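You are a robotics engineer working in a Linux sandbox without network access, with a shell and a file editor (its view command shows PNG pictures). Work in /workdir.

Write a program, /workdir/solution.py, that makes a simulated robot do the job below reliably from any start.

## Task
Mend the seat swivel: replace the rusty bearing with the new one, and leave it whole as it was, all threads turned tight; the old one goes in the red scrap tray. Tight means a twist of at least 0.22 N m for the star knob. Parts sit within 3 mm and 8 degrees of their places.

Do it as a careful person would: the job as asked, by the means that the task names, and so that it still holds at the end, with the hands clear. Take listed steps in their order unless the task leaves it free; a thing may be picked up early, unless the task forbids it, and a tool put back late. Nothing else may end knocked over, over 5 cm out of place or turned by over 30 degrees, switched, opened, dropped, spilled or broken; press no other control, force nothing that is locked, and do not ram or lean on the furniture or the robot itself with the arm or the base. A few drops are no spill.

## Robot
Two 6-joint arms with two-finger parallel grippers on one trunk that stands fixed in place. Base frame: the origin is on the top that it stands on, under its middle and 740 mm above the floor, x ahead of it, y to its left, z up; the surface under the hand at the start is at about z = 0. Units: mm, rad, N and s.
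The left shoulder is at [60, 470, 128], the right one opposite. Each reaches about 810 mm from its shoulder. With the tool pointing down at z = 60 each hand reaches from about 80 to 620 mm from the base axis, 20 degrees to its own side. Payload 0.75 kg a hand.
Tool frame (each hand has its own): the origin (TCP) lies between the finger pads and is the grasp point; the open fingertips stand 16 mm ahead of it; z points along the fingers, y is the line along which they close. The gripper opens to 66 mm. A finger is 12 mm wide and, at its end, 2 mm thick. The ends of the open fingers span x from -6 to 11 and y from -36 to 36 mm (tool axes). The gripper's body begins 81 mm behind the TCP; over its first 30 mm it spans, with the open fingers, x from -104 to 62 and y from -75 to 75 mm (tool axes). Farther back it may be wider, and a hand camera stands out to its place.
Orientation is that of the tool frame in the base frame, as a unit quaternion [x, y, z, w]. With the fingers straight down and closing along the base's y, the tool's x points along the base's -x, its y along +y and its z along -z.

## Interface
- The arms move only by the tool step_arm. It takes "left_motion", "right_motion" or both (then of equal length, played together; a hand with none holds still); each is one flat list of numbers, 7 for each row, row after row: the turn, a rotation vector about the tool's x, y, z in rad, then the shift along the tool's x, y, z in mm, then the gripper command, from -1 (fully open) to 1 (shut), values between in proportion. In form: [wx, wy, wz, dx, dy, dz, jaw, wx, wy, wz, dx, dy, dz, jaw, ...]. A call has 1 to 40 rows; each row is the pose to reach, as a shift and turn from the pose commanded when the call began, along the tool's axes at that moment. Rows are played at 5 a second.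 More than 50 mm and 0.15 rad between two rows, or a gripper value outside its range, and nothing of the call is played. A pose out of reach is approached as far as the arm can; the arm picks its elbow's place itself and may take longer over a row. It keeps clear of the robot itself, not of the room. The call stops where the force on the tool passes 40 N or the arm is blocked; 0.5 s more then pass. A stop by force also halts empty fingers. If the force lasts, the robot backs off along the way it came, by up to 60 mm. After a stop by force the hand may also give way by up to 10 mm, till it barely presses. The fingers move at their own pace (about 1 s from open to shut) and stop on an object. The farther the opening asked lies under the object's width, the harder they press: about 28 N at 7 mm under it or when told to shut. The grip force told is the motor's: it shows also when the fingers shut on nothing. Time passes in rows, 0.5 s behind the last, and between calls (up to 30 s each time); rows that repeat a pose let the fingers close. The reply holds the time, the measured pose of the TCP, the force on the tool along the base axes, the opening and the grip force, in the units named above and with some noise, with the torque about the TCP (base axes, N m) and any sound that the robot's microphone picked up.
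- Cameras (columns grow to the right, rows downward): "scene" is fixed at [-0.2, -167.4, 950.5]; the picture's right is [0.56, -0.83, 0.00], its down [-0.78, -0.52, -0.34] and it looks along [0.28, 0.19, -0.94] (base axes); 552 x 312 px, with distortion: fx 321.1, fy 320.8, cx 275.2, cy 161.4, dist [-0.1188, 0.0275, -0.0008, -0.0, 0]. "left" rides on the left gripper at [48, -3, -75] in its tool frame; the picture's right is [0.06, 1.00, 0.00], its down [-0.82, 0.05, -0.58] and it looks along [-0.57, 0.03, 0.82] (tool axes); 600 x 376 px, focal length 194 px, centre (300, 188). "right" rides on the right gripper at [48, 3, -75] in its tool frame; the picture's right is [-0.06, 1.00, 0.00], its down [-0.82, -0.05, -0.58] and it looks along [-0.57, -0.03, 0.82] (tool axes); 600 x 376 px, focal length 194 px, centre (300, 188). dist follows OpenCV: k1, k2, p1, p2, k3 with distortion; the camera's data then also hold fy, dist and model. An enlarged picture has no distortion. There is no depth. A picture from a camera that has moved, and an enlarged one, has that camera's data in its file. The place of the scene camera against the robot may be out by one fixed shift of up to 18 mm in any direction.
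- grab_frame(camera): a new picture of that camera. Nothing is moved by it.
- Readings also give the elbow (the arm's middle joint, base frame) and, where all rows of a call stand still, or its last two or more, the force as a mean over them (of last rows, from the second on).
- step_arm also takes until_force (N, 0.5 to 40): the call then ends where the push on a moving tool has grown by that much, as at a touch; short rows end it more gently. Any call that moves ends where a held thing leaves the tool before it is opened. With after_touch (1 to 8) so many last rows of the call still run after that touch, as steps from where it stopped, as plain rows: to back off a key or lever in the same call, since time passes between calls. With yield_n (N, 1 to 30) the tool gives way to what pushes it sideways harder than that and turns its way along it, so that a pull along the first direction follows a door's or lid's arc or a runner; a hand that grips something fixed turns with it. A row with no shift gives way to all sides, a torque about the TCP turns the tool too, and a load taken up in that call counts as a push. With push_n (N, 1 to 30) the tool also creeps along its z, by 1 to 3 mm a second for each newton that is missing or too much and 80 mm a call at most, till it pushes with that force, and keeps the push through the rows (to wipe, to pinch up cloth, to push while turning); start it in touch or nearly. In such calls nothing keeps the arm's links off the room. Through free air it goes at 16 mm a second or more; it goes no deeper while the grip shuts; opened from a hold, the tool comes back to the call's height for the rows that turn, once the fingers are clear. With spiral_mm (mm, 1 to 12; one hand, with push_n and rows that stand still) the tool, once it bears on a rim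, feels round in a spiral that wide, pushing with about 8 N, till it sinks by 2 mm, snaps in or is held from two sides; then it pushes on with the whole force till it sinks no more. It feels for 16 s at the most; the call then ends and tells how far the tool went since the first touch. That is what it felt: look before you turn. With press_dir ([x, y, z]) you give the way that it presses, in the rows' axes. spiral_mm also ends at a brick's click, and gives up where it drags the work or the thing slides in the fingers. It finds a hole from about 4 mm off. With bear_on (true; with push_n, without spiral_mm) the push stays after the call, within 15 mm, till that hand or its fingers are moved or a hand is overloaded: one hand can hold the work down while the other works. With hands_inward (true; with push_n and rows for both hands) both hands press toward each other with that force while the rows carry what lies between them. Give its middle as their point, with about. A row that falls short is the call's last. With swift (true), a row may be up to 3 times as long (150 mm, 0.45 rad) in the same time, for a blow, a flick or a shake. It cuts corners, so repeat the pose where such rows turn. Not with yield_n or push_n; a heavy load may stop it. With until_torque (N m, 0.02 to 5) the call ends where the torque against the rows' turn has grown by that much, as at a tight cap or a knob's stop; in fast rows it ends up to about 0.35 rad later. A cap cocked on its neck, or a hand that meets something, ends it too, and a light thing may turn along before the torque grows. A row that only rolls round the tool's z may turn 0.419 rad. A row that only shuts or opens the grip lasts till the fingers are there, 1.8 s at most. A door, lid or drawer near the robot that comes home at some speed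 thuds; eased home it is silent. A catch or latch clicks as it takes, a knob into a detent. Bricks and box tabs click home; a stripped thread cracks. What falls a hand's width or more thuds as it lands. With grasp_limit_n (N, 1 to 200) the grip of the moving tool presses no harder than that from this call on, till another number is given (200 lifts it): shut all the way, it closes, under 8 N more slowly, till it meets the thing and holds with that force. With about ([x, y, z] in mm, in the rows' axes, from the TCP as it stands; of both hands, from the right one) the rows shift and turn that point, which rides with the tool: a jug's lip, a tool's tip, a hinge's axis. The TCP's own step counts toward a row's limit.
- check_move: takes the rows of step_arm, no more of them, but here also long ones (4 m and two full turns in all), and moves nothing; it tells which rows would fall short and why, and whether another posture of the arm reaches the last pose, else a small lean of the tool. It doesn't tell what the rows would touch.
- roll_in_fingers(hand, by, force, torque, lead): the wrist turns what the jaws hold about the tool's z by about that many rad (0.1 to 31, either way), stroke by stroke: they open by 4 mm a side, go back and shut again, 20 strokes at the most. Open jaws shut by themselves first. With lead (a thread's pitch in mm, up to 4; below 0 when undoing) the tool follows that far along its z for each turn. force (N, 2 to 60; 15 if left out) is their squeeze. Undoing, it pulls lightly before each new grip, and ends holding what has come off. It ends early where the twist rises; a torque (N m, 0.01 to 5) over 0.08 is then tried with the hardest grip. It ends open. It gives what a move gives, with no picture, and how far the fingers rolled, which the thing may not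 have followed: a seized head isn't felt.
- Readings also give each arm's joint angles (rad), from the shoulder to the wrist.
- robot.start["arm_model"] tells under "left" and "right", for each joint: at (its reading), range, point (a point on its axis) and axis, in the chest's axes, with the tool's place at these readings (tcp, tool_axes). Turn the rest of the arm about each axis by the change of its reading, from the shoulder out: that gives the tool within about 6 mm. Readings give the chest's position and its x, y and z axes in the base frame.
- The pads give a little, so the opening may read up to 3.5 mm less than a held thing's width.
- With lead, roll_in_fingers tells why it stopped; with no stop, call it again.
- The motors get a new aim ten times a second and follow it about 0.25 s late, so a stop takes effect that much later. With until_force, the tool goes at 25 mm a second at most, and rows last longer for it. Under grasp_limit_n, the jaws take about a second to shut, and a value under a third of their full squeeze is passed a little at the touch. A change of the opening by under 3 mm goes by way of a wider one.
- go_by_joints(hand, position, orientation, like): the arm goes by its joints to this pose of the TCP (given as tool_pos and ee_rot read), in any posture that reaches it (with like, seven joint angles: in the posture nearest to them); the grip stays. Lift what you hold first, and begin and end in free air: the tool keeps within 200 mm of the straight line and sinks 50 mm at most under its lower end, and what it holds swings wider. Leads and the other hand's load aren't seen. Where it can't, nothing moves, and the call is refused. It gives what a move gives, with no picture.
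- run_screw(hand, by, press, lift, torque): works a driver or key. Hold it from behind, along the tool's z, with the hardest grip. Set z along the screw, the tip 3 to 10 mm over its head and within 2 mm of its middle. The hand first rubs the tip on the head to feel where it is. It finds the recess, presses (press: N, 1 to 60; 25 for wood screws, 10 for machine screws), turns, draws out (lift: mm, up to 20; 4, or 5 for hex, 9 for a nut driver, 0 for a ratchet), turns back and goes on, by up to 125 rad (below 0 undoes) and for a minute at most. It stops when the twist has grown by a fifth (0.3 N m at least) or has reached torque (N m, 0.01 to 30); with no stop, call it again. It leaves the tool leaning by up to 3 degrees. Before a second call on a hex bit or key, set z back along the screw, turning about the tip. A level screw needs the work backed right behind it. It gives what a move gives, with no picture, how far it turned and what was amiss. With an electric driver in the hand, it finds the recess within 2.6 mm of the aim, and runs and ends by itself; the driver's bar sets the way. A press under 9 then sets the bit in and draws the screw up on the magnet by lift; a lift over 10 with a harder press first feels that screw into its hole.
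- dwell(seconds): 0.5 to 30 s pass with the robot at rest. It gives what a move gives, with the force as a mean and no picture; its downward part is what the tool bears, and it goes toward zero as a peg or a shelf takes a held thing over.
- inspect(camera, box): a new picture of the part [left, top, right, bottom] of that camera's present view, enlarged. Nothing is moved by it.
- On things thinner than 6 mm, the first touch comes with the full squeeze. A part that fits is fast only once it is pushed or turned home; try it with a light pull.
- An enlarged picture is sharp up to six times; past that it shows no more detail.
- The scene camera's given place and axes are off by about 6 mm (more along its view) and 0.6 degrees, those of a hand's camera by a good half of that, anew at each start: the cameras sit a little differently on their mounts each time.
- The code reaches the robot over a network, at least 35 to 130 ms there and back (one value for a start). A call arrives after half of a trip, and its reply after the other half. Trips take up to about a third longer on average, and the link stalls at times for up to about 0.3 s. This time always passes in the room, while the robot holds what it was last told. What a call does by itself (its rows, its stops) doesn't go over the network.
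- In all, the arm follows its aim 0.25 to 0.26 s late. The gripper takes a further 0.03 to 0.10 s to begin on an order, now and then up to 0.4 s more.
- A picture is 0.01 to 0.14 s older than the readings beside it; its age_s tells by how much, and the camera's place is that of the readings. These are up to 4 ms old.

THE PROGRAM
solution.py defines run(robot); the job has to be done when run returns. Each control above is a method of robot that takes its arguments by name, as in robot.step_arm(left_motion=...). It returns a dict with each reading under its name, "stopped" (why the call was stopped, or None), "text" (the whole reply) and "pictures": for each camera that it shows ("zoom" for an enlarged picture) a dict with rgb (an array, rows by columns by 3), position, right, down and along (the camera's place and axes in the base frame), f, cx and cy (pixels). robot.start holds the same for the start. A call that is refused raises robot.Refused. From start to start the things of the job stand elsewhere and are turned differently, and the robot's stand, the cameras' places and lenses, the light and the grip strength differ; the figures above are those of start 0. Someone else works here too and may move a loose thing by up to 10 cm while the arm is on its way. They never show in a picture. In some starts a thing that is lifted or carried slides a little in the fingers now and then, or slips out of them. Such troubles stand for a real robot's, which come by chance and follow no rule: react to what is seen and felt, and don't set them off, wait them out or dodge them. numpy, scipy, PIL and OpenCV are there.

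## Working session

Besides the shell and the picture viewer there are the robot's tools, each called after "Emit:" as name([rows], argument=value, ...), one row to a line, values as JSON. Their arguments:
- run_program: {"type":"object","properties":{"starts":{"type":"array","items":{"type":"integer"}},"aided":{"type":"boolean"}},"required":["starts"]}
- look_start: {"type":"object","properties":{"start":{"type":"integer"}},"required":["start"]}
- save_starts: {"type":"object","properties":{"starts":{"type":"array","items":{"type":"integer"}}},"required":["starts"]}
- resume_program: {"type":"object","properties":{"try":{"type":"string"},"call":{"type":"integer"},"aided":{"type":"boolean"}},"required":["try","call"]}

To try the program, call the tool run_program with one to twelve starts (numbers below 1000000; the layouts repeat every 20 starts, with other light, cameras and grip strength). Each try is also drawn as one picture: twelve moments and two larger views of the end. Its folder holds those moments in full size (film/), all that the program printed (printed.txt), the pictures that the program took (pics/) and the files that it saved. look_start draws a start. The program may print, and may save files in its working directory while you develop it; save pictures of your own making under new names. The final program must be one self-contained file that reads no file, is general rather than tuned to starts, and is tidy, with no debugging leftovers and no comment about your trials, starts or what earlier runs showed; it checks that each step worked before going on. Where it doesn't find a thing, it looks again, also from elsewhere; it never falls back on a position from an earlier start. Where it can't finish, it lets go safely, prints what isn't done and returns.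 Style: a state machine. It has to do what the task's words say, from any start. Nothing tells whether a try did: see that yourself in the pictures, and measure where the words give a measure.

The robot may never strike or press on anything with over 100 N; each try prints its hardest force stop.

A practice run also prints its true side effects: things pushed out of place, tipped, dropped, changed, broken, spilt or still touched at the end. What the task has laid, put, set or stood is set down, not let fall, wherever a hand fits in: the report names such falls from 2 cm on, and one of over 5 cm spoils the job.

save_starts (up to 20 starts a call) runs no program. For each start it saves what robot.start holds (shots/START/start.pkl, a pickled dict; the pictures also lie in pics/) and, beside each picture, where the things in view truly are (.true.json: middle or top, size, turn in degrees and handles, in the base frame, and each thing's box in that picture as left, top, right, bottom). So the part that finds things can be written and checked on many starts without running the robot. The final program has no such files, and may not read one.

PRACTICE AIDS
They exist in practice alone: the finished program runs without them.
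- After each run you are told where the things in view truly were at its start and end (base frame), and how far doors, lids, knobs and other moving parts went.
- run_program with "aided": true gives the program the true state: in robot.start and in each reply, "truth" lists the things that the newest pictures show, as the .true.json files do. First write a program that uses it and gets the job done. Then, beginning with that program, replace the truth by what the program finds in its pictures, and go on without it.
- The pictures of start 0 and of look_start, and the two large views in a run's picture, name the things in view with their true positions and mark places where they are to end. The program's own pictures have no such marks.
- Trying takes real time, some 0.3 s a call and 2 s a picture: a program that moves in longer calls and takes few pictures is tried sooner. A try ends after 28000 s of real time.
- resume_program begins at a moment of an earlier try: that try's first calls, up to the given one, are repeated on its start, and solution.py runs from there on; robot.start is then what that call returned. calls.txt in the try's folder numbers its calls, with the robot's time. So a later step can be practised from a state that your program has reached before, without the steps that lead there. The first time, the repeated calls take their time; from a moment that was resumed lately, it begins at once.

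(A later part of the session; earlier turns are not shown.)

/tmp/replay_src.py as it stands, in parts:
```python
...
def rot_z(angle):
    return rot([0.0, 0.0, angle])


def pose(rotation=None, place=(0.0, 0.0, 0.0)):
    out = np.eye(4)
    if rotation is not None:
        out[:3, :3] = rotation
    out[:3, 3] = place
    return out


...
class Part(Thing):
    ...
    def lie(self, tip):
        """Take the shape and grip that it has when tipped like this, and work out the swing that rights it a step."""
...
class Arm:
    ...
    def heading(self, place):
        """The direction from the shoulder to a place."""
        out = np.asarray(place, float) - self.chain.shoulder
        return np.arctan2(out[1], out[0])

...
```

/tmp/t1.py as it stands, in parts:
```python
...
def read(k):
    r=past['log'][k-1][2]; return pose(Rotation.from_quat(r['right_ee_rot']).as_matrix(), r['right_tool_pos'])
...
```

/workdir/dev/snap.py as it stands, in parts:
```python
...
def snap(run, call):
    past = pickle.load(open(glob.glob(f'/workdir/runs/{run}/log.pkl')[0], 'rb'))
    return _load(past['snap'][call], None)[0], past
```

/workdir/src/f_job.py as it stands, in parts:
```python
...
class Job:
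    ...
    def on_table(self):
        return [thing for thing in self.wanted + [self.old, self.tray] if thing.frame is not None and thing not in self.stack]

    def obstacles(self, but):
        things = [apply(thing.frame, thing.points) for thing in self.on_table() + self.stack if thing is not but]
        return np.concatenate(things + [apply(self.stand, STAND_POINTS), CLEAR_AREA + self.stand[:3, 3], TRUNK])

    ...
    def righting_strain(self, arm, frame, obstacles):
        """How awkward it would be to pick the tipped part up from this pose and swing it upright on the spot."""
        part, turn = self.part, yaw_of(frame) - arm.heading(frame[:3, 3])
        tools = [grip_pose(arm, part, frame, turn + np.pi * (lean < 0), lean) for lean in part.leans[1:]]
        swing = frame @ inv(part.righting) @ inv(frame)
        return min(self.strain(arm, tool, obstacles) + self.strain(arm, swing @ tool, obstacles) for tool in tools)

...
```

```bash
cd /workdir && cat /tmp/t6.py; echo ------; cat /tmp/x_tip.py; echo ------; cat dev/build.py; echo -----; cat dev/snap.py
```

```text
exec(open('dev/snap.py').read())
import builtins; P=builtins.print
job,past=snap('020_start20',369)
part=job.part=job.knob
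for tip in part.falls:
  part.lie(tip)
  for pos in ((150,20),(260,100),(250,-130),(420,150),(200,300),(430,-150)):
    for yaw in np.arange(0,6.28,1.05):
        part.frame=pose(rot_z(yaw),(*pos,0)); job.bound='upright'; out=''
        _TXT.clear()
        if job.plan(): out='direct'
        else:
            job.bound='table'
            if job.plan():
                tool=part.frame@job.grip
                s,goal=job.aim(job.arm,tool,inv(job.grip),job.places(job.arm))
                part.frame=goal; job.bound='upright'
                out=f'moved to {goal[:2,3]} {s:.0f} '+('then ok' if job.plan() else 'THEN NONE')
            else: out='NONE'
        P(round(tip,2),pos,round(yaw,1),out)
------
_choose = Job.choose
TODO = [('new', np.pi / 2), ('knob', np.pi / 2), ('knob', np.pi)]
def choose(self):
    if TODO:
        part, tip = getattr(self, TODO[0][0]), TODO[0][1]
        if abs(part.tip - tip) < 0.01:
            TODO.pop(0); part.forms = lambda p=part: Part.forms(p); del part.forms; say('TIPPED', part.name, tip)
            return self.choose
        part.fallen = True
        swing = part.tip - tip
        if not part.period:
            arm = self.arms[0]
            part.frame = pose(rot_z(arm.heading(part.frame[:3, 3]) + np.pi / 2), part.frame[:3, 3]); part.period = np.pi
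        elif not part.tip:
            part.frame = part.frame @ pose(rot_z(2 * np.pi / 5 * round(wrap(self.arm.heading(part.frame[:3, 3]) + np.pi / 2 - yaw_of(part.frame)) / (2 * np.pi / 5)))); part.period = 2 * np.pi
        part.leans = 0.555 * swing, -0.445 * swing
        if part is self.knob and not part.tip: part.pinch = 17.0
        if part is self.new: part.pinch = 11.0
        self.rig = part.placed(part.tip) @ inv(part.placed(tip)), tip
        part.righting, part.next_tip = self.rig
        self.part, self.bound = part, 'upright'
        if not self.plan(): say('NO PLAN'); TODO.pop(0); part.lie(part.tip); return self.choose
        self.keep = part.frame
        return self.approach2
    return _choose(self)
def approach2(self):
    arm, part = self.arm, self.part
    arm.set_jaw(open_for(part))
    for gap in (60, 20):
        self.travel(arm, lifted(part.frame @ self.grip, gap))
        f = part.frame; self.recognise(arm, part, f); part.frame = pose(f[:3, :3], part.frame[:3, 3])
    part.righting, part.next_tip = self.rig
    return self.grasp
Job.choose, Job.approach2 = choose, approach2
------
"""build.py final | dev [stop=N] [resume=RUN:CALL] [extra=FILE]"""
import sys, glob, pickle, base64, zlib
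src = ''.join(open(f).read() for f in sorted(glob.glob('/workdir/src/*.py')))
opt = dict(a.split('=') for a in sys.argv[2:])
if sys.argv[1] == 'final':
    src = ''.join(l for l in src.splitlines(True) if not l.rstrip().endswith('# dev'))
else:
    src += open('/workdir/dev/dbg.py').read()
    if 'stop' in opt: src += f"STOP_AFTER = {opt['stop']}\n"
    if 'resume' in opt:
        r, n = opt['resume'].split(':')
        blob = pickle.load(open(glob.glob(f'/workdir/runs/{r}*/log.pkl')[0], 'rb'))['snap'][int(n)]
        src += f"import base64, zlib\nSNAP = ({n}, zlib.decompress(base64.b64decode({base64.b64encode(zlib.compress(blob))!r})))\n"
    if 'extra' in opt: src += open(opt['extra']).read()
open(opt.get('out', '/workdir/solution.py'), 'w').write(src)
print(len(src.splitlines()), 'lines')
-----
import sys, glob, pickle, os
src = ''.join(open(f).read() for f in sorted(glob.glob('/workdir/src/*.py'))) + open('/workdir/dev/dbg.py').read()
open('/tmp/replay_src.py', 'w').write(src)
exec(compile(src, '/tmp/replay_src.py', 'exec'))
_OUT[0] = '/workdir/v/replay'; os.makedirs(_OUT[0], exist_ok=True)
def snap(run, call):
    past = pickle.load(open(glob.glob(f'/workdir/runs/{run}/log.pkl')[0], 'rb'))
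    return _load(past['snap'][call], None)[0], past
```

```bash
cd /workdir && sed -n 296,385p src/f_job.py; cat src/c_models.py
```

```text
        if self.bound == "post" and part is self.spider:
            goals = [(20.0 * (k > 0), self.seat(part, self.spider_yaw + k * np.pi / 2)) for k in range(4)]
        else:
            sideways = part.tip or lean_of(inv(held)) > STEEP
            turns = [np.copysign(np.pi / 2, arm.turn_of(tool))] if sideways else [0.0, -0.5, 0.5, -1.0, 1.0]
            yaw = yaw_of(inv(held)) + np.pi
            goals = [(2.0 * rank, pose(rot_z(arm.heading(place) + turn - yaw), place))
                     for rank, place in enumerate(places) for turn in turns]
            if part.tip and self.bound == "table":
                goals = [(cost + 0.4 * min(self.righting_strain(arm, goal, obstacles), 150), goal) for cost, goal in goals]
        return min(((cost + self.strain(arm, goal @ inv(held), obstacles), goal) for cost, goal in goals),
                   key=lambda option: option[0], default=(np.inf, None))

    def plan(self):
        """Choose the arm and its grip for the part, to suit both where it is and where it is bound."""
        part, options = self.part, []
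        obstacles = self.obstacles(part)
        carried = part.frame @ part.righting if self.bound == "upright" else part.frame
        for arm in self.arms:
            places, turns, step = self.places(arm), span(1.5, 0.5), min(part.period, np.pi)
            if step:
                turns = wrap(yaw_of(part.frame) - arm.heading(part.frame[:3, 3]), step) + step * span(1, 1)
            for lean in part.leans:
                for turn in turns:
                    tool = grip_pose(arm, part, part.frame, turn, lean)
                    strain = 20 * abs(lean) + self.strain(arm, tool, obstacles) - 0.02 * arm.slack(tool)
                    if strain < 100:
                        strain += 20 * abs(lean) * (not part.tip) + 2 * (arm is not self.arm)
                        strain += self.aim(arm, tool, inv(tool) @ carried, places if part.tip else places[:2])[0]
                        options.append((strain, arm, inv(part.frame) @ tool))
        strain, self.arm, self.grip = min(options, key=lambda option: option[0], default=(np.inf, self.arm, None))
        say('plan', part.name, self.bound, 'strain', round(strain, 1), self.arm and self.arm.side, self.grip is not None and (round(lean_of(self.grip), 2), round(self.arm.turn_of(part.frame @ self.grip), 2)))  # dev
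        return strain < 100

    # ---- states

    def survey(self):
        """Find the stand with both hand cameras; it is the mark that all places are reckoned from."""
        views = []
        for arm in self.arms:
            for (x, y), proof in zip(LOOKOUTS, (0.9, 0.85, 0.75, 0.7)):
                if arm.calibrate(proof):
                    picture = arm.look()
                    fit = find_stand(picture)
                    show('find stand', picture, fit)  # dev
                    if fit.found:
                        break
                arm.go(arm.pointing(np.array([x, arm.sign * max(y, 200.0), 290.0])))
            else:
                raise Trouble("the stand is not to be seen")
            seen = picture.camera @ fit.frame
            upright = rot_z(yaw_of(seen)) @ seen[:3, :3].T
            views.append((fit, arm.read[:3, 3] + upright @ (seen - arm.read)[:3, 3], yaw_of(seen)))
        fits, places, yaws = zip(*views)
        self.stand = pose(rot_z(yaws[0] + wrap(yaws[1] - yaws[0], np.pi) / 2), np.mean(places, 0) * [1, 1, 0])
        for arm, fit, yaw in zip(self.arms, fits, yaws):
            arm.learn(fit, self.stand @ pose(rot_z(np.pi * round(wrap(yaw - yaw_of(self.stand)) / np.pi))), 1.0)
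        for part in self.stack:
            part.frame = self.seat(part)
        say('stand', self.stand[:3, 3], np.degrees(yaw_of(self.stand)))  # dev
        return self.find_things

    def find_things(self):
        """Find the tray and the new bearing, and see how the spider is turned."""
        self.seek(self.tray)
        self.seek(self.new)
        self.arm = max(self.arms, key=lambda arm: arm.slack(pose(DOWN, self.stand[:3, 3] + 150 * UP)))
        self.regain_stand(self.arm, 0.55)
        if not self.check(self.arm, self.spider, self.seat(self.spider), 8, np.pi / 4):
            raise Trouble("the spider is not to be seen")
        self.spider_yaw = yaw_of(inv(self.stand) @ self.spider.frame)
        self.spider.frame = self.seat(self.spider, self.spider_yaw)
        self.sight(self.arm)
        return self.choose

    def choose(self):
        """Work out the next move from what is on the post."""
        if self.patience < 0:
            return self.finish
        if self.spider_yaw is None:
            return self.find_things
        if self.askew or self.stack != self.wanted[:len(self.stack)]:
            self.part, self.bound = self.stack[-1], "tray" if self.stack[-1] is self.old else "table"
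        elif not self.scrapped:
            self.part, self.bound = self.old, "tray"
        elif self.stack != self.wanted:
            self.part, self.bound = self.wanted[len(self.stack)], "post"
        elif not self.tight:
            self.part, self.bound = self.knob, "post"
        else:


# ---------------------------------------------------------------- shapes of the things (mm, origin under their axis)

GREENER = np.array([-0.7, 1.0, -0.3])
REDDER = np.array([1.0, -0.6, -0.4])
DARKER = np.full(3, -1 / 3)
SHANK_TOP = 101.0
POST_TOP = 121.0
THREAD_START = 117.7
TRAY_FLOOR = 4.0

PLATE = block([-60, 60], [-75, 75], [1.8, 19.0], 2.6)
PLATE_TOP = block([-58, 58], [-73, 73], [18.9, 19.0])
FOOT = block([-44.9, 44.9], [-44.9, 44.9], [19.0, 25.0], 3.0)
PEDESTAL = drum(22.2, 25, 56)
RIBS = star(np.array([[x, y, z] for x, z in ((20, 25), (43, 25), (20, 50)) for y in (-3, 3)], float), 4)
BOLTS = star(drum(6, 25, 29) + [34, 34, 0], 4)
SHANK = np.r_[drum(7.03, 56, SHANK_TOP - 1), ring(6.03, SHANK_TOP)]
SHANK_END = drum(7.03, SHANK_TOP - 3, SHANK_TOP)
STUD = np.r_[drum(3.95, SHANK_TOP, POST_TOP - 1.5), ring(3.05, POST_TOP)]
KNOB_UNDERSIDE = [ring(8.8, 0), ring(4.0, 0)]
TRUNK = np.r_[drum(52, 0, 70), ring(45, 140)]
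HAND_CORNERS = np.array([[9.0, 0, 16], [-6, 0, 16], [63, 0, -68], [-104, 0, -81]])


def finger_bodies(opening):
    one = np.array([[8.9, 0, 16], [-0.8, 0, 16], [8.9, 2, 16], [-0.8, 2, 16],
                    [19.4, 5.7, -40], [-21.2, 5.7, -40], [19.4, 29.5, -40], [-21.2, 29.5, -40]]) + [0, opening / 2, 0]
    return [one, one * [1, -1, 1]]


def finger_roots(opening):
    one = block([-24, 17], [6, 75], [-56, -22]) + [0, opening / 2, 0]
    return [one, one * [1, -1, 1]]


def finger_edges(opening):
    return [Edge(body, DARKER, 8, where=lambda points: points[:, 2] > -12) for body in finger_bodies(opening)]


def hand_room(points, opening):
    """About how far (mm) the nearest of some points, given in the tool's frame, keeps from the hand."""
    x, y, height = points[:, 0], np.abs(points[:, 1]), 16.0 - points[:, 2]
    fingers = np.max([-height, y - np.minimum(opening / 2 + 2 + 0.8 * height, 78), x - 9 - 0.25 * height,
                      -1 - 0.4 * height - x], axis=0)
    body = np.max([np.where(x > 20, 70, 92) - height, y - 78, x - 70, -108 - x], axis=0)
    return min(fingers.min(), body.min())


def skin(body):
    """Points all round a convex body, at its top and half way up."""
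    corners = cv2.convexHull(body[:, :2].astype(np.float32))[:, 0]
    line = np.concatenate([np.linspace(a, b, int(np.linalg.norm(b - a) / 6) + 1, endpoint=False)
                           for a, b in zip(corners, np.roll(corners, -1, 0))])
    return np.concatenate([np.c_[line, np.full(len(line), z)] for z in (body[:, 2].max(), body[:, 2].mean())])


STAND_POINTS = np.concatenate([skin(body) for body in [PLATE, FOOT, PEDESTAL, SHANK, STUD] + BOLTS])
CLEAR_AREA = skin(block([-600, 165], [-480, 395], [0, 85]))[::3]


class Thing:
    """A loose thing: its colour and shape, and its pose when it was last seen.

    `tints` bounds the logarithms of its red over green and of its green over blue. A picture must show the share
    `proof` of its outlines.
    """

    def __init__(self, name, tints, shape, proof=0.78):
        self.name, self.tints, self.proof = name, np.array(tints), proof
        self.frame, self.tip, self.fallen = None, 0.0, False
        self.take_shape(*shape)

    def take_shape(self, bodies, holes, edges, level, period):
        """`level` is the height of the outline that it is known by from above, and `period` the turn after which it
        looks the same (0 if it is round)."""
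        self.bodies, self.holes, self.edges, self.level, self.period = bodies, holes, edges, level, period
        self.points = np.concatenate([skin(body) for body in bodies] + bodies)
        self.radius = np.linalg.norm(self.points[:, :2], axis=1).max()
        self.height = self.points[:, 2].max()

    def forms(self):
        """The thing in each way that it may lie."""
        return [self]

    def plan(self, yaw, cell):
        """Its shape from above, as a mask with rows along x."""
        half = int(self.radius / cell) + 4
        out = np.zeros((2 * half + 1, 2 * half + 1), np.uint8)
        for shapes, value in ((self.bodies, 255), (self.holes, 0)):
            for shape in shapes:
                corners = np.round(16 * ((shape @ rot_z(yaw).T)[:, 1::-1] / cell + half)).astype(np.int32)
                cv2.fillConvexPoly(out, cv2.convexHull(corners), value, cv2.LINE_AA, 4)
        return out.astype(np.float32)

    def has_colour(self, colours):
        colours = np.maximum(colours, 4.0)
        tint = np.log(colours[..., :2] / colours[..., 1:])
        return ((tint > self.tints[:, 0]) & (tint < self.tints[:, 1])).all(-1)


class Part(Thing):
    """A part of the swivel. It belongs on the post at the height `seat`, and is a close fit from the height `entry` down.

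    The fingers pinch it `pinch` above its underside, where it is `width` wide, leaning by one of `leans` to gain
    reach; `load` is about its weight (kg). Once it has fallen it may lie tipped by one of the angles `falls`, and is
    then pinched at its point `waist`.
    """

    def __init__(self, name, tints, shape, seat, entry, pinch, width, load, leans=(0.14, 0.25, 0.36), falls=(), waist=None):
        super().__init__(name, tints, shape)
        self.seat, self.entry, self.pinch, self.width, self.load = seat, entry, pinch, width, load
        self.leans, self.falls, self.waist = leans, falls, waist
        self.upright = shape, pinch, leans, self.proof
        self.next_tip, self.righting = 0.0, np.eye(4)

    def forms(self):
        return [copy(self).lie(tip) for tip in (0.0,) + self.falls * self.fallen]

    def placed(self, tip):
        """The upright part's pose when it lies tipped like this, with its waist over the origin."""
        turn, points = rot([0.0, tip, 0.0]), np.concatenate(self.upright[0][0])
        return pose(turn, (-(turn @ self.waist)[0] if tip else 0.0, 0.0, -(points @ turn[2]).min()))

    def lie(self, tip):
        """Take the shape and grip that it has when tipped like this, and work out the swing that rights it a step."""
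        shape, self.pinch, self.leans, self.proof = self.upright
        self.tip, self.next_tip = tip, np.pi / 2 if tip == np.pi else 0.0
        if tip:
            placed, swing = self.placed(tip), tip - self.next_tip
            bodies = [apply(placed, body) for body in shape[0]]
            rims = [Edge(apply(placed, rim), None, 4) for rim in KNOB_UNDERSIDE if tip == np.pi]
            shape = bodies, [], silhouette(bodies) + rims, 20.0, 2 * np.pi if shape[-1] else np.pi
            self.pinch, self.proof = max(apply(placed, self.waist)[2], 12.0), 0.7
            self.leans = 0.0, 0.555 * swing, -0.445 * swing
            self.righting = placed @ inv(self.placed(self.next_tip))
        self.take_shape(*shape)
        return self


def silhouette(bodies):
    return [Edge(body, None, 5, [other for other in bodies if other is not body]) for body in bodies]


def make_knob():
    """The star knob. After a fall it may lie on its hub and two lobes, on two lobes alone, or upside down."""
    quarter = np.linspace(0, np.pi / 2, 4)
    lobe = []
    for z, way in ((13.97, -1), (22.52, 1)):
        for slope in quarter:
            radius, height = 2.27 + 1.53 * np.cos(slope), z + way * 1.53 * np.sin(slope)
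            lobe += [[16.84 + radius * np.cos(turn), 1.19 + radius * np.sin(turn), height] for turn in quarter]
            lobe.append([0.0, 2.28 + radius, height])
    bodies = star(np.r_[lobe, np.multiply(lobe, [1, -1, 1])], 5, np.pi) + [drum(8.8, 0, 15)]
    return Part("star knob", ((-0.35, 0.15), (-0.4, 0.15)), (bodies, [], silhouette(bodies), 20.0, 2 * np.pi / 5),
                seat=109.5, entry=POST_TOP, pinch=13.0, width=39.5, load=0.05,
                leans=(0.0,), falls=(0.96, np.pi / 2, np.pi), waist=(-4.0, 0.0, 17.0))


def make_disc(name, tints, width, height, bore, **handling):
    """A disc with a bore. After a fall it may stand on its edge."""
    body, hole = drum(width / 2, 0, height), ring(bore, height)
    edges = [Edge(ring(width / 2, height, 96), None, 4), Edge(hole, None, 4), Edge(body, None, 4, side=-1)]
    return Part(name, tints, ([body], [hole], edges, height, 0.0), width=width,
                falls=(np.pi / 2,), waist=(0.0, 0.0, height / 2), **handling)


def make_bearing(name, tints):
    return make_disc(name, tints, 52.0, 16.0, 7.6, seat=56.0, entry=SHANK_TOP, pinch=10.0, load=0.3)


def make_collar():
    tints = ((-0.25, 0.6), (0.3, 3.0))
    return make_disc("brass collar", tints, 30.0, 9.0, 4.53, seat=SHANK_TOP, entry=POST_TOP, pinch=7.8, load=0.05)


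def make_spider():
    hub, bore = drum(20, 0, 28), ring(7.57, 28)
    arms = star(block([10, 85], [-10.95, 10.95], [2, 11.93], 0.5), 4, np.pi / 4)
    holes = star(ring(3.57, 11.93, 24, (73, 0)), 4, np.pi / 4)
    edges = [Edge(ring(20, 28, 96), None, 3), Edge(bore, None, 3)] + [Edge(line, None, 4, [hub]) for line in arms + holes]
    return Part("spider", ((0.06, 0.5), (-0.15, 0.35)), ([hub] + arms, [bore] + holes, edges, 12.0, np.pi / 2),
                seat=72.0, entry=SHANK_TOP, pinch=20.0, width=40.0, load=0.4)


def make_tray():
    body = block([-65, 65], [-55, 55], [0, 30], 3.0)
    return Thing("scrap tray", ((0.5, 3.0), (-0.4, 0.36)), ([body], [], [Edge(body, REDDER, 12)], 25.0, np.pi), 0.66)


def stand_edges(on_post):
    """The outlines of the stand, less what the bodies on its post hide."""
    above = [PEDESTAL, SHANK, STUD] + RIBS + BOLTS + on_post
    top = max(body[:, 2].max() for body in on_post + [PEDESTAL])
    edges = [Edge(PLATE, GREENER, 5, above + [FOOT], pure=True), Edge(FOOT, -GREENER, 5, above, within=PLATE_TOP)]
    if top < SHANK_TOP - 10:
        edges.append(Edge(SHANK, None, 5, [STUD], where=lambda points: points[:, 2] > top + 5))
    if top < POST_TOP - 5:
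        edges.append(Edge(STUD, None, 5, where=lambda points: points[:, 2] > max(top, SHANK_TOP) + 4))
    return edges
```

```bash
cd /workdir && cat src/d_arm.py src/a_geom.py
```

```text
# ---------------------------------------------------------------- the arms

class Trouble(Exception):
    """A step did not work out."""


class Chain:
    """The kinematics of one arm, in the base frame."""

    def __init__(self, model, chest):
        self.used = [k for k, axis in enumerate(model["axis"]) if np.linalg.norm(axis) > 0.5]
        self.zero = np.array(model["at"], float)[self.used]
        self.limits = np.array(model["range"], float)[self.used]
        self.points = np.array(model["point"], float)[self.used] + chest
        self.axes = unit(np.array(model["axis"], float)[self.used])
        self.tool = pose(Rotation.from_matrix(np.array(model["tool_axes"]).T).as_matrix(), np.add(model["tcp"], chest))
        self.shoulder = self.points[1]
        self.bones = np.linalg.norm(self.points[2] - self.points[1]) + np.linalg.norm(self.points[4] - self.points[2])
        self.hand = np.linalg.norm(self.tool[:3, 3] - self.points[4])

    def forward(self, joints):
        """The tool's pose, how each joint turns and shifts it, and where the joints are."""
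        frame, axes, points = np.eye(4), [], []
        for axis, point, turn in zip(self.axes, self.points, Rotation.from_rotvec(
                self.axes * (joints - self.zero)[:, None]).as_matrix()):
            axes.append(frame[:3, :3] @ axis)
            points.append(apply(frame, point))
            frame = frame @ pose(turn, point - turn @ point)
        tool = frame @ self.tool
        axes, points = np.array(axes), np.array(points)
        return tool, np.c_[axes, np.cross(axes, tool[:3, 3] - points)].T, points

    def inverse(self, target, joints):
        """Joint angles for a pose, found from the given ones."""
        scale = np.repeat([200.0, 1.0], 3)
        for _ in range(40):
            tool, slopes, _ = self.forward(joints)
            miss = difference(target, tool) * scale
            if np.linalg.norm(miss) < 0.01:
                break
            slopes = slopes * scale[:, None]
            step = np.linalg.solve(slopes.T @ slopes + 10.0 * np.eye(6), slopes.T @ miss)
            joints = joints + step * min(1.0, 0.4 / np.abs(step).max())
            joints = np.clip(joints, self.limits[:, 0] + 0.05, self.limits[:, 1] - 0.05)
            joints[2] = max(joints[2], 0.3)
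        return joints

    def slack(self, target):
        """How much farther (mm) the arm could stretch than it must for this pose."""
        return self.bones - np.linalg.norm(target[:3, 3] - self.hand * target[:3, 2] - self.shoulder)

    def unstretched(self, target, spare):
        """The pose, leant outward if need be to leave that much slack: a straight elbow makes the readings unsteady."""
        lever = self.hand * np.cross(target[:3, 2], unit(target[:3, 3] - self.hand * target[:3, 2] - self.shoulder))
        lean = np.clip((spare - self.slack(target)) / np.linalg.norm(lever), 0.0, 0.25)
        return displaced(target, np.r_[lean * unit(lever), 0.0, 0.0, 0.0])


def difference(frame, other):
    """The turn and shift, along the base's axes, that take `other` to `frame`."""
    return np.r_[rotvec(frame[:3, :3] @ other[:3, :3].T), frame[:3, 3] - other[:3, 3]]


def displaced(frame, step):
    return pose(rot(step[:3]) @ frame[:3, :3], frame[:3, 3] + step[3:])


class ReadingError:
    """How far the tool truly is from where the motors tell, learnt from sightings of the stand.

    It is a Gaussian process: joint offsets and sag explain the bulk, a part that fades with distance the rest.
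    The stand may slide a little whenever it is handled, so each such time begins a new epoch.
    """

    def __init__(self, chain):
        self.chain = chain
        self.epoch = 0.0
        self.sightings, self.errors, self.noises = [], [], []
        self.gram = self.weights = None

    def describe(self, joints, load):
        tool, slopes, points = self.chain.forward(joints)
        levers = np.cross(tool[:3, 3] - points, UP)
        sag = slopes * (slopes[:3].T * levers).sum(1) / 500.0
        swivel = np.r_[UP, np.cross(UP, tool[:3, 3] - [350.0, 0.0, 0.0])]
        slide = np.c_[swivel * 0.01, np.eye(6)[:, 3:5]]
        mount = block_diag(tool[:3, :3] * 0.005, tool[:3, :3] * 0.3)
        causes = np.c_[slopes * [0.02, 0.02, 0.03, 0.05, 0.05, 0.05], sag * 0.015, sag * 0.02 * load, mount,
                       swivel * 0.04, np.eye(6)[:, 3:] * 12.0]
        return causes, slide, np.r_[tool[:3, 3] / 120.0, tool[:3, :3].ravel() / 1.2], self.epoch

    @staticmethod
    def kernel(these, those):
        (causes, slides, places, epochs), (causes2, slides2, places2, epochs2) = zip(*these), zip(*those)
        gap = np.square(np.array(places)[:, None] - np.array(places2)[None]).sum(2)
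        rest = np.kron(np.exp(-0.5 * gap), np.diag(np.repeat([0.004, 1.2], 3) ** 2))
        drift = np.kron(np.minimum.outer(epochs, epochs2), np.ones((6, 6)))
        return np.concatenate(causes) @ np.concatenate(causes2).T + rest + drift * (
            np.concatenate(slides) @ np.concatenate(slides2).T)

    def learn(self, joints, load, error, noise):
        self.sightings.append(self.describe(joints, load))
        self.errors.append(error)
        self.noises.append(noise + np.diag(np.repeat([0.0008, 0.12], 3) ** 2))
        self.gram = self.kernel(self.sightings, self.sightings) + block_diag(*self.noises)
        self.weights = np.linalg.solve(self.gram, np.concatenate(self.errors))

    def predict(self, joints, load):
        if self.weights is None:
            return np.zeros(6)
        return self.kernel([self.describe(joints, load)], self.sightings) @ self.weights

    def doubt(self, joints, load):
        """How uncertain (mm) the tool's place is, sideways."""
        here = [self.describe(joints, load)]
        known = self.kernel(here, self.sightings)
        return np.sqrt(np.diag(self.kernel(here, here) - known @ np.linalg.solve(self.gram, known.T))[3:5].sum())


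def lean_of(tool):
    return np.arccos(np.clip(-tool[2, 2], -1.0, 1.0))


def lifted(frame, height):
    return shift(z=height) @ frame


class Arm:
    """One arm with its gripper and camera. Poses given to it and told by it are true ones, not readings."""

    def __init__(self, robot, side):
        self.robot, self.side, self.sign = robot, side, 1 if side == "left" else -1
        self.chain = Chain(robot.start["arm_model"][side], np.array(robot.start["chest position"], float))
        self.error = ReadingError(self.chain)
        self.note(robot.start)
        self.command = self.read
        self.jaw = -1.0
        self.load, self.carried = 0.0, []
        self.parked = False
        self.view = Picture(robot.start["pictures"][side])
        self.mount = inv(self.read) @ self.view.read
        self.white = table_white(self.view)

    def note(self, reply):
        side = self.side
        self.read = pose(Rotation.from_quat(reply[side + "_ee_rot"]).as_matrix(), reply[side + "_tool_pos"])
        self.joints = np.array(reply[side + "_joint angles"], float)[self.chain.used]
        self.force = np.array(reply[side + "_contact_force"], float)
        self.torque = np.array(reply[side + "_wrist_torque"], float)
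        self.opening = float(reply[side + "_grip_width"])

    @property
    def tool(self):
        return displaced(self.read, self.error.predict(self.joints, self.load))

    @property
    def push(self):
        """The upward force on the tool, as the elbow alone feels it: the shoulder's friction would drown it."""
        slopes = self.chain.forward(self.joints)[1][:, 2]
        return slopes @ np.r_[1000 * self.torque, self.force] / slopes[5]

    @property
    def rolled(self):
        """How far the wrist is rolled clockwise from the middle of its range."""
        return self.joints[5] * np.sign(self.chain.axes[5] @ self.chain.tool[:3, 2])

    @property
    def twist(self):
        """The torque against a clockwise roll."""
        return -self.torque @ self.read[:3, 2]

    def hang(self):
        """How far the hand, or what it carries, reaches below the TCP."""
        return -(np.concatenate([HAND_CORNERS] + self.carried) @ self.tool[2, :3]).min()

    def heading(self, place):
        """The direction from the shoulder to a place."""
        out = np.asarray(place, float) - self.chain.shoulder
        return np.arctan2(out[1], out[0])

    def turn_of(self, tool):
        """How far a pose of the tool is turned from the arm's own direction."""
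        return wrap(yaw_of(tool) + np.pi - self.heading(tool[:3, 3]))

    def pointing(self, place, turn=0.0, lean=0.0, back=(0.0, 0.0, 0.0)):
        """The tool's pose with its point `back` at the place: fingers down, turned, then leaning outward."""
        rotation = rot_z(self.heading(place) + turn) @ rot([0, -lean, 0]) @ DOWN
        return pose(rotation, place - rotation @ back)

    def reading_for(self, target):
        """What the motors will tell when the tool is truly at the target, or as near to it as the elbow allows."""
        reading, joints = displaced(target, -self.error.predict(self.joints, self.load)), self.joints
        for _ in range(2):
            joints = self.chain.inverse(reading, joints)
            reading = displaced(target, -self.error.predict(joints, self.load))
        return self.chain.unstretched(reading, np.interp(target[2, 3], (140.0, 160.0), (7.0, 15.0)))

    def slack(self, target):
        return self.chain.slack(displaced(target, -self.error.predict(self.joints, self.load)))

    def toward(self, target, gain=1.0):
        """The command that takes the tool on to the target, keeping what has been made up for the joints' lag."""
        return displaced(self.command, gain * difference(self.reading_for(target), self.read))

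    def play(self, commands, **options):
        """Play poses as rows; True if the torque asked for in the options has ended them."""
        rows = []
        for command in commands:
            relative = inv(self.command) @ command
            rows += [*rotvec(relative), *relative[:3, 3], self.jaw]
        reply = self.robot.step_arm(**{self.side + "_motion": [float(value) for value in rows]}, **options)
        self.note(reply)
        self.parked = False
        self.command = self.read if reply["stopped"] or "out of reach" in reply["text"] else commands[-1]
        if reply["stopped"] and not ("until_torque" in options and "torque" in reply["stopped"]):
            raise Trouble("the arm was stopped")
        return bool(reply["stopped"])

    def glide(self, command, pace=30.0):
        """Send the command along a straight line, easing in and out; an elbow that is nearly straight bends slowly."""
        origin, way = self.command, difference(command, self.command)
        slacks = self.chain.slack(origin), self.chain.slack(command)
        bend = abs(slacks[0] - slacks[1]) / np.interp(min(slacks), (5.0, 15.0, 40.0), (2.5, 9.0, 30.0))
        count = max(np.linalg.norm(way[3:]) / pace, np.linalg.norm(way[:3]) / 0.125, bend)
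        if count <= 2:
            shares = np.arange(1, max(int(np.ceil(count)), 1) + 1)
        else:
            shares = np.cumsum(np.r_[0.5, np.ones(int(np.ceil(count)) - 1), 0.5])
        commands = [displaced(origin, way * share / shares[-1]) for share in shares] + [command]
        for first in range(0, len(commands), 20):
            self.play(commands[first:first + 20])

    def go(self, target, pace=30.0):
        self.glide(self.reading_for(target), pace)

    def rise(self, z, pace=12.0):
        """Go straight up until the TCP is at this height."""
        for _ in range(3):
            if self.tool[2, 3] < z - 2:
                self.glide(self.toward(lifted(self.tool, z - self.tool[2, 3] + 2)), pace)

    def settle(self, target, across=0.6, height=2.0, lift=10.0, tries=8):
        """Come down on the target again and again, making up the miss, so that friction always acts the same way."""
        tolerance = np.array([0.014, 0.014, 0.03, across, across, height])
        for attempt in range(tries):
            goal = self.toward(target, 0.8 if attempt else 1.0)
            if np.abs(difference(goal, self.command) / np.repeat([0.07, 15.0], 3)).max() > 1:
                self.glide(lifted(goal, lift), 12.0)
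            self.play([lifted(goal, lift * share) for share in (1, 1, 0.6, 0.3, 0.1, 0, 0)])
            miss = np.abs(difference(self.reading_for(target), self.read)) / tolerance
            if miss.max() < 1 + 0.08 * attempt:
                break
        say('settle', attempt + 1, np.degrees(difference(self.tool, target)[:3]), difference(self.tool, target)[3:], 'push', round(self.push, 1))  # dev
        if miss.max() > 5:
            raise Trouble("the hand does not get to its place")

    def lower(self, line, expected, lowest, steer_to=-np.inf):
        """Go down along the vertical through the pose `line` till the tool bears on something; True if it does.

        Heights are the TCP's. The steps are short near the heights `expected`. Below `steer_to` the tool is no
        longer steered, but left to follow what guides it.
        """
        heights, forces = [self.tool[2, 3]], [self.force[2]]
        while heights[-1] > lowest and len(heights) < 40:
            tool, z = self.tool, heights[-1]
            step = np.clip(min(z - height - 3 if z > height - 5 else np.inf for height in expected), 3.0, 8.0)
            aim = lifted(line, z - line[2, 3]) if z > steer_to else tool
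            self.glide(self.toward(lifted(displaced(tool, 0.6 * difference(aim, tool)), -step)), 4.0)
            heights.append(self.tool[2, 3])
            forces.append(self.force[2])
            pressing = forces[-1] - np.clip(np.percentile(forces, 30), -1.0, 3.5)
            say('  lower', round(self.tool[2, 3] - expected[-1], 1), (self.tool - line)[:2, 3], 'push', round(self.push, 1), round(pressing, 1), self.force)  # dev
            if pressing > 9 or pressing > 3.5 and len(heights) > 2 and heights[-3] - heights[-1] < 1.2:
                return True
        return False

    def ease(self):
        """Take the push off what the tool bears on."""
        self.glide(lifted(self.command, 4.0))
        say('  eased', round(self.push, 1), self.force, round(self.tool[2, 3], 1))  # dev

    def roll(self, angle, step=0.4, sink=0.0, **options):
        """Turn the wrist about the tool's axis, sinking along it on the way; True if a torque has ended that."""
        count = max(int(np.ceil(abs(angle) / step)), 1)
        origin = self.command
        commands = [origin @ pose(rot_z(angle * share), (0, 0, sink * share)) for share in np.arange(1, count + 1) / count]
        most = min(int(2.9 / step), 40)
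        return any(self.play(commands[first:first + most], **options) for first in range(0, count, most))

    def set_jaw(self, opening):
        jaw = float(np.clip(1.0 - opening / 33.0, -1.0, 1.0))
        if jaw != self.jaw:
            self.jaw = jaw
            self.play([self.command] * 2)

    def look(self, points=None, margin=12, load=True):
        """A picture, enlarged around the given points if there are any. It knows the camera's true pose, and what the
        fingers and (with `load`) the thing in them hide."""
        if points is None:
            data = self.robot.grab_frame(camera=self.side)["pictures"][self.side]
        else:
            pixels = self.view.project(apply(inv(self.tool @ self.mount), points))
            size = np.array([self.view.width, self.view.height], float)
            low, high = np.clip(pixels.min(0) - margin, 0, size), np.clip(pixels.max(0) + margin, 0, size)
            half = size / 2 * np.clip(((high - low) / size).max(), 0.2, 1.0)
            middle = np.clip((low + high) / 2, half, size - half)
            box = [int(round(value)) for value in (*(middle - half), *(middle + half))]
            data = self.robot.inspect(camera=self.side, box=box)["pictures"]["zoom"]
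        picture = Picture(data)
        picture.white, picture.camera = self.white, self.tool @ self.mount
        bodies = finger_bodies(self.opening) + finger_roots(self.opening) + self.carried * load
        picture.hand = [apply(inv(self.mount), body) for body in bodies]
        return picture

    def calibrate(self, proof):
        """Find how the camera sits on the hand, from the open fingertips; True if that share of their outline shows."""
        tips = np.concatenate(finger_bodies(self.opening))
        picture = self.look(apply(self.tool, tips[tips[:, 2] > 0]), 40)
        steps = grid(0, 0, 0, span(13, 1), span(11, 1), span(14, 2))
        fit = locate(picture, finger_edges(self.opening), inv(self.mount), [0.003] * 3 + [8] * 3, steps, blur=3.5, spacing=3)
        show('fingers', picture, fit, inv(fit.frame)[:3, 3] - self.mount[:3, 3])  # dev
        if fit.share > proof:
            self.mount = inv(fit.frame)
        return fit.share > proof

    def learn(self, fit, stand, trust=0.15):
        """Take in a sighting of the stand."""
        tool = stand @ inv(fit.frame) @ inv(self.mount)
        lever = np.block([[np.eye(3), np.zeros((3, 3))], [np.cross(np.eye(3), tool[:3, 3] - stand[:3, 3]).T, np.eye(3)]])
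        slopes = lever @ block_diag(stand[:3, :3], stand[:3, :3])
        before = self.tool  # dev
        self.error.learn(self.joints, self.load, difference(tool, self.read), trust * slopes @ fit.covariance @ slopes.T)
        say('sight', self.side, 'innov', np.degrees(difference(tool, before)[:3]), difference(tool, before)[3:], 'left', difference(tool, self.tool)[3:], 'J6', round(self.rolled, 2))  # dev


def table_white(picture):
    """Gains that make the table, which fills most of the upper part of the picture, a neutral light grey."""
    colours = picture.rgb[:picture.height // 3:2, picture.width // 5:-picture.width // 5:2].reshape(-1, 3)
    light = colours[(colours.min(1) > np.percentile(colours.min(1), 35))]
    return (180.0 / np.median(light, axis=0)).astype(np.float32)
from copy import copy

import cv2
import numpy as np
from scipy.linalg import block_diag
from scipy.spatial import cKDTree
from scipy.spatial.transform import Rotation

# ---------------------------------------------------------------- geometry

DOWN = np.diag([-1.0, 1.0, -1.0])
UP = np.array([0.0, 0.0, 1.0])


def rot(vector):
    return Rotation.from_rotvec(vector).as_matrix()


def rotvec(matrix):
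    return Rotation.from_matrix(matrix[:3, :3]).as_rotvec()


def rot_z(angle):
    return rot([0.0, 0.0, angle])


def pose(rotation=None, place=(0.0, 0.0, 0.0)):
    out = np.eye(4)
    if rotation is not None:
        out[:3, :3] = rotation
    out[:3, 3] = place
    return out


def shift(x=0.0, y=0.0, z=0.0):
    return pose(None, (x, y, z))


def inv(frame):
    return pose(frame[:3, :3].T, -frame[:3, :3].T @ frame[:3, 3])


def apply(frame, points):
    return np.asarray(points, float) @ frame[:3, :3].T + frame[:3, 3]


def unit(vector):
    return vector / np.maximum(np.linalg.norm(vector, axis=-1, keepdims=True), 1e-9)


def wrap(angle, period=2 * np.pi):
    return (angle + period / 2) % period - period / 2


def yaw_of(frame):
    return np.arctan2(frame[1, 0], frame[0, 0])


def ring(radius, z, count=48, centre=(0.0, 0.0)):
    turn = np.arange(count) * 2 * np.pi / count
    return np.c_[centre[0] + radius * np.cos(turn), centre[1] + radius * np.sin(turn), np.full(count, float(z))]


def drum(radius, low, high):
    return np.r_[ring(radius, low), ring(radius, high)]


def block(xs, ys, zs, round_off=0.0):
    """Points whose convex hull is a box with rounded edges."""
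    inset = np.array([round_off, -round_off])
    corners = np.array([[x, y, z] for x in xs + inset for y in ys + inset for z in zs + inset])
    if not round_off:
        return corners
    steps = (-1.0, -0.414, 0.0, 0.414, 1.0)
    ways = unit(np.array([[x, y, z] for x in steps for y in steps for z in steps if max(abs(x), abs(y), abs(z)) == 1]))
    middle = corners.mean(0)
    return np.concatenate([c + round_off * ways[(ways * (c - middle) >= 0).all(1)] for c in corners])


def star(points, count, first=0.0):
    return [points @ rot_z(first + 2 * np.pi * k / count).T for k in range(count)]
```

```bash
cd /workdir && cat > /tmp/t7.py <<'EOF'
exec(open('dev/snap.py').read())
import builtins; P=builtins.print
job,past=snap('020_start20',369)
part=job.part=job.knob
P('stand',job.stand[:3,3],[ (t.name,t.frame[:2,3].round()) for t in job.on_table()], [p.name for p in job.stack])
obst=job.obstacles(part)
for tip in (0.96,np.pi/2,np.pi):
  part.lie(tip); P('tip',tip,part.leans,part.pinch)
  for arm in job.arms:
    for sgn in (1,-1):
      P(arm.side,sgn)
      for x in range(340,80,-40):
        row=''
        for y in range(340,-341,-40):
            fr=pose(rot_z(arm.heading((x,y,0))+sgn*np.pi/2),(x,y,0))
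            s=job.righting_strain(arm,fr,obst)
            row+=f'{min(s,999):4.0f}'
        P(x,row)
EOF
python /tmp/t7.py
```

```text
stand [332.44 -14.28  -0.  ] [('star knob', array([150.,  20.])), ('rusty bearing', array([ 311., -287.])), ('scrap tray', array([ 312., -283.]))] ['new bearing', 'spider', 'brass collar']
tip 0.96 (0.0, 0.5328, -0.42719999999999997) 20.23549183748454
left 1
340  386 388 375 384 384 559 565 626 644 179 736 786 759 800 868 911 995 999
300  401 376 383 386 409 559 595 619 602 649 700 705 729 788 855 890 964 999
260  423 387 388 384 385 403 586 541 533 563 594 598 658 734 821 894 948 999
220  553 376 386 387 388 384 388 384 386 398 435 583 613 675 744 824 884 924
180  594 389 375 377 382 383 408 536 567 589 575 444 600 664 726 788 848 908
140  636 422 387 381 384 542 605 643 654 659 630 584 583 641 704 769 836 904
100  681 451 392 382 371 524 624 694 676 686 679 610 587 644 708 768 821 885
left -1
340  423 469 527 371 377 373 534 604 653 311 750 804 796 831 882 940 999 999
300  429 474 541 376 377 380 412 600 634 433 763 778 808 821 867 915 986 999
260  436 495 543 379 376 386 419 600 627 654 737 772 797 781 851 905 972 999
220  458 509 542 384 387 377 546 598 601 643 686 747 728 754 771 878 935 973
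180  516 570 517 382 379 373 524 577 601 583 646 672 719 726 757 817 873 938
140  576 618 406 383 388 383 421 516 403 425 435 469 631 688 734 805 865 927
100  675 625 386 385 376 386 383 390 386 393 409 455 609 669 732 796 858 909
right 1
340  999 959 890 838 770 802 771 755 708 414 615 602 412 541 549 555 538 544
300  999 931 878 798 770 784 755 735 711 648 599 542 393 556 541 546 537 542
260  999 922 855 778 739 706 766 721 687 641 602 565 391 388 530 556 541 550
220  999 907 831 774 705 715 719 694 633 634 580 614 524 386 386 409 538 562
180  999 917 829 754 706 701 693 642 601 564 599 565 397 381 386 386 390 453
140  999 907 809 756 697 626 584 434 424 530 397 407 393 388 383 383 415 468
100  999 907 802 748 686 623 464 410 400 396 388 378 388 384 373 385 420 459
right -1
340  999 999 907 825 766 727 728 743 694 142 643 614 568 548 545 547 546 553
300  999 999 879 801 747 678 702 694 667 610 592 614 584 562 554 539 546 548
260  999 996 848 780 716 663 624 594 557 580 537 539 570 379 410 559 559 556
220  999 979 826 767 701 646 574 456 406 387 380 379 385 388 375 376 418 574
180  999 949 813 752 689 626 582 594 576 568 536 409 377 378 382 385 397 421
140  999 923 801 743 682 619 617 651 675 662 634 604 547 375 379 372 412 445
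100  999 910 796 734 664 600 637 703 699 680 695 625 527 387 378 391 418 466
tip 1.5707963267948966 (0.0, 0.8717919613711677, -0.699004365423729) 22.1024938379016
left 1
340  112 112 112 299 404 457 416 454 483 210 576 600 573 636 704 743 837 887
300  112 112 112 112 184 333 421 396 415 473 478 508 552 638 688 742 783 850
260  112 112 112 112 113 140 346 376 381 356 388 379 417 506 651 720 792 845
220  136 112 113 119 275 316 348 391 402 386 344 341 386 444 503 577 658 687
180  185 124 113 255 313 378 436 507 530 518 448 258 370 429 489 549 609 670
140  337 144 112 112 136 373 504 566 536 593 514 447 358 418 478 538 599 660
100  394 163 118 112 112 313 458 558 543 576 553 470 350 410 471 532 593 654
left -1
340  354 362 357 288 296 295 340 412 499 337 597 655 690 648 759 812 872 924
300  357 375 357 286 130 138 172 438 482 533 592 627 704 654 702 764 839 893
260  354 388 347 266 112 113 164 397 497 539 597 649 654 667 690 751 799 859
220  371 382 337 145 112 112 323 413 450 546 625 622 618 616 669 726 797 860
180  402 390 314 127 112 112 295 415 471 505 550 602 618 606 659 728 771 827
140  452 412 283 112 112 112 302 420 432 447 472 516 561 540 624 708 778 822
100  458 374 131 112 112 112 285 308 296 317 332 384 438 460 548 646 707 769
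right 1
340  864 811 757 694 644 616 653 602 538 186 449 377 313 347 356 361 348 404
300  841 723 669 606 587 643 633 597 547 475 443 359 350 351 349 368 350 379
260  833 679 609 551 550 626 624 593 537 497 438 341 345 361 367 352 367 372
220  832 665 593 534 515 557 591 588 567 493 421 399 362 351 356 358 364 375
180  827 660 581 521 462 542 582 547 489 478 451 402 204 346 366 360 359 393
140  831 658 572 512 452 458 515 480 455 408 418 386 171 190 224 335 398 391
100  825 655 566 505 446 425 397 351 329 308 293 298 255 124 168 199 242 280
right -1
340  913 840 711 582 522 478 523 571 533 172 463 435 409 459 395 361 359 350
300  902 816 671 555 498 442 453 473 456 457 400 385 412 334 368 325 349 360
260  891 781 635 536 478 421 379 378 381 391 369 333 310 113 153 349 349 354
220  877 753 603 519 461 402 345 360 392 407 391 348 316 275 119 113 161 363
180  853 727 570 506 447 388 376 461 523 530 507 436 378 313 255 113 124 155
140  854 701 556 496 436 377 466 520 597 536 566 504 373 136 112 112 144 179
100  846 674 550 490 429 369 487 556 580 543 558 458 313 112 112 118 157 196
tip 3.141592653589793 (0.0, 0.8717919613711677, -0.699004365423729) 12.0
left 1
340  112 112 127 306 416 474 450 471 482 208 589 592 594 666 727 779 862 904
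300  112 112 112 112 184 348 436 387 420 468 483 534 585 641 705 766 806 869
260  112 112 112 113 123 266 366 390 389 353 382 374 416 509 659 745 814 856
220  139 112 113 142 294 341 371 415 414 401 359 340 385 443 502 582 660 687
180  188 124 113 260 321 389 461 521 547 531 462 261 369 428 488 548 608 669
140  344 144 112 112 138 388 515 576 550 603 526 450 357 417 477 537 598 659
100  402 163 118 112 112 314 477 572 572 597 562 478 349 409 470 530 592 653
left -1
340  347 395 387 309 302 315 367 430 503 335 592 671 721 672 797 834 898 952
300  357 406 382 300 254 259 287 451 497 551 602 658 725 654 720 790 865 915
260  364 393 365 288 112 112 193 403 505 549 613 656 682 672 720 770 830 887
220  383 403 355 269 112 112 319 413 473 566 634 635 645 633 694 757 808 893
180  420 413 331 133 112 112 302 442 493 530 568 616 645 638 687 758 793 862
140  461 415 285 112 112 112 318 433 463 477 503 548 582 569 653 733 810 856
100  491 386 141 112 112 112 285 342 330 345 364 409 462 468 562 673 738 799
right 1
340  891 840 775 721 663 645 670 600 554 245 436 405 338 381 376 384 368 412
300  848 745 681 628 602 647 667 600 558 507 464 368 381 378 373 394 382 407
260  840 672 608 554 559 653 652 611 554 506 448 361 377 395 395 378 394 404
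220  825 668 592 533 518 584 612 608 592 510 451 395 387 387 385 393 389 401
180  826 658 580 520 468 553 606 558 500 485 479 427 337 379 386 393 390 420
140  832 658 571 511 451 472 540 513 485 441 451 396 200 223 358 370 429 396
100  833 658 565 504 444 430 431 384 363 330 326 332 255 135 168 218 274 413
right -1
340  936 851 714 581 521 476 529 567 557 170 471 454 444 475 419 381 387 382
300  924 817 688 554 497 441 476 493 453 456 402 375 427 325 373 358 372 379
260  893 793 647 535 477 419 377 369 392 398 385 351 324 123 152 353 368 383
220  886 762 609 518 459 401 344 374 407 420 415 371 341 294 142 113 159 375
180  875 740 575 505 445 386 378 475 537 547 521 461 389 321 260 113 124 155
140  864 704 555 495 435 375 468 532 607 550 576 515 388 138 112 112 144 179
100  852 676 549 488 428 368 496 565 601 572 572 477 314 112 112 118 157 196
```

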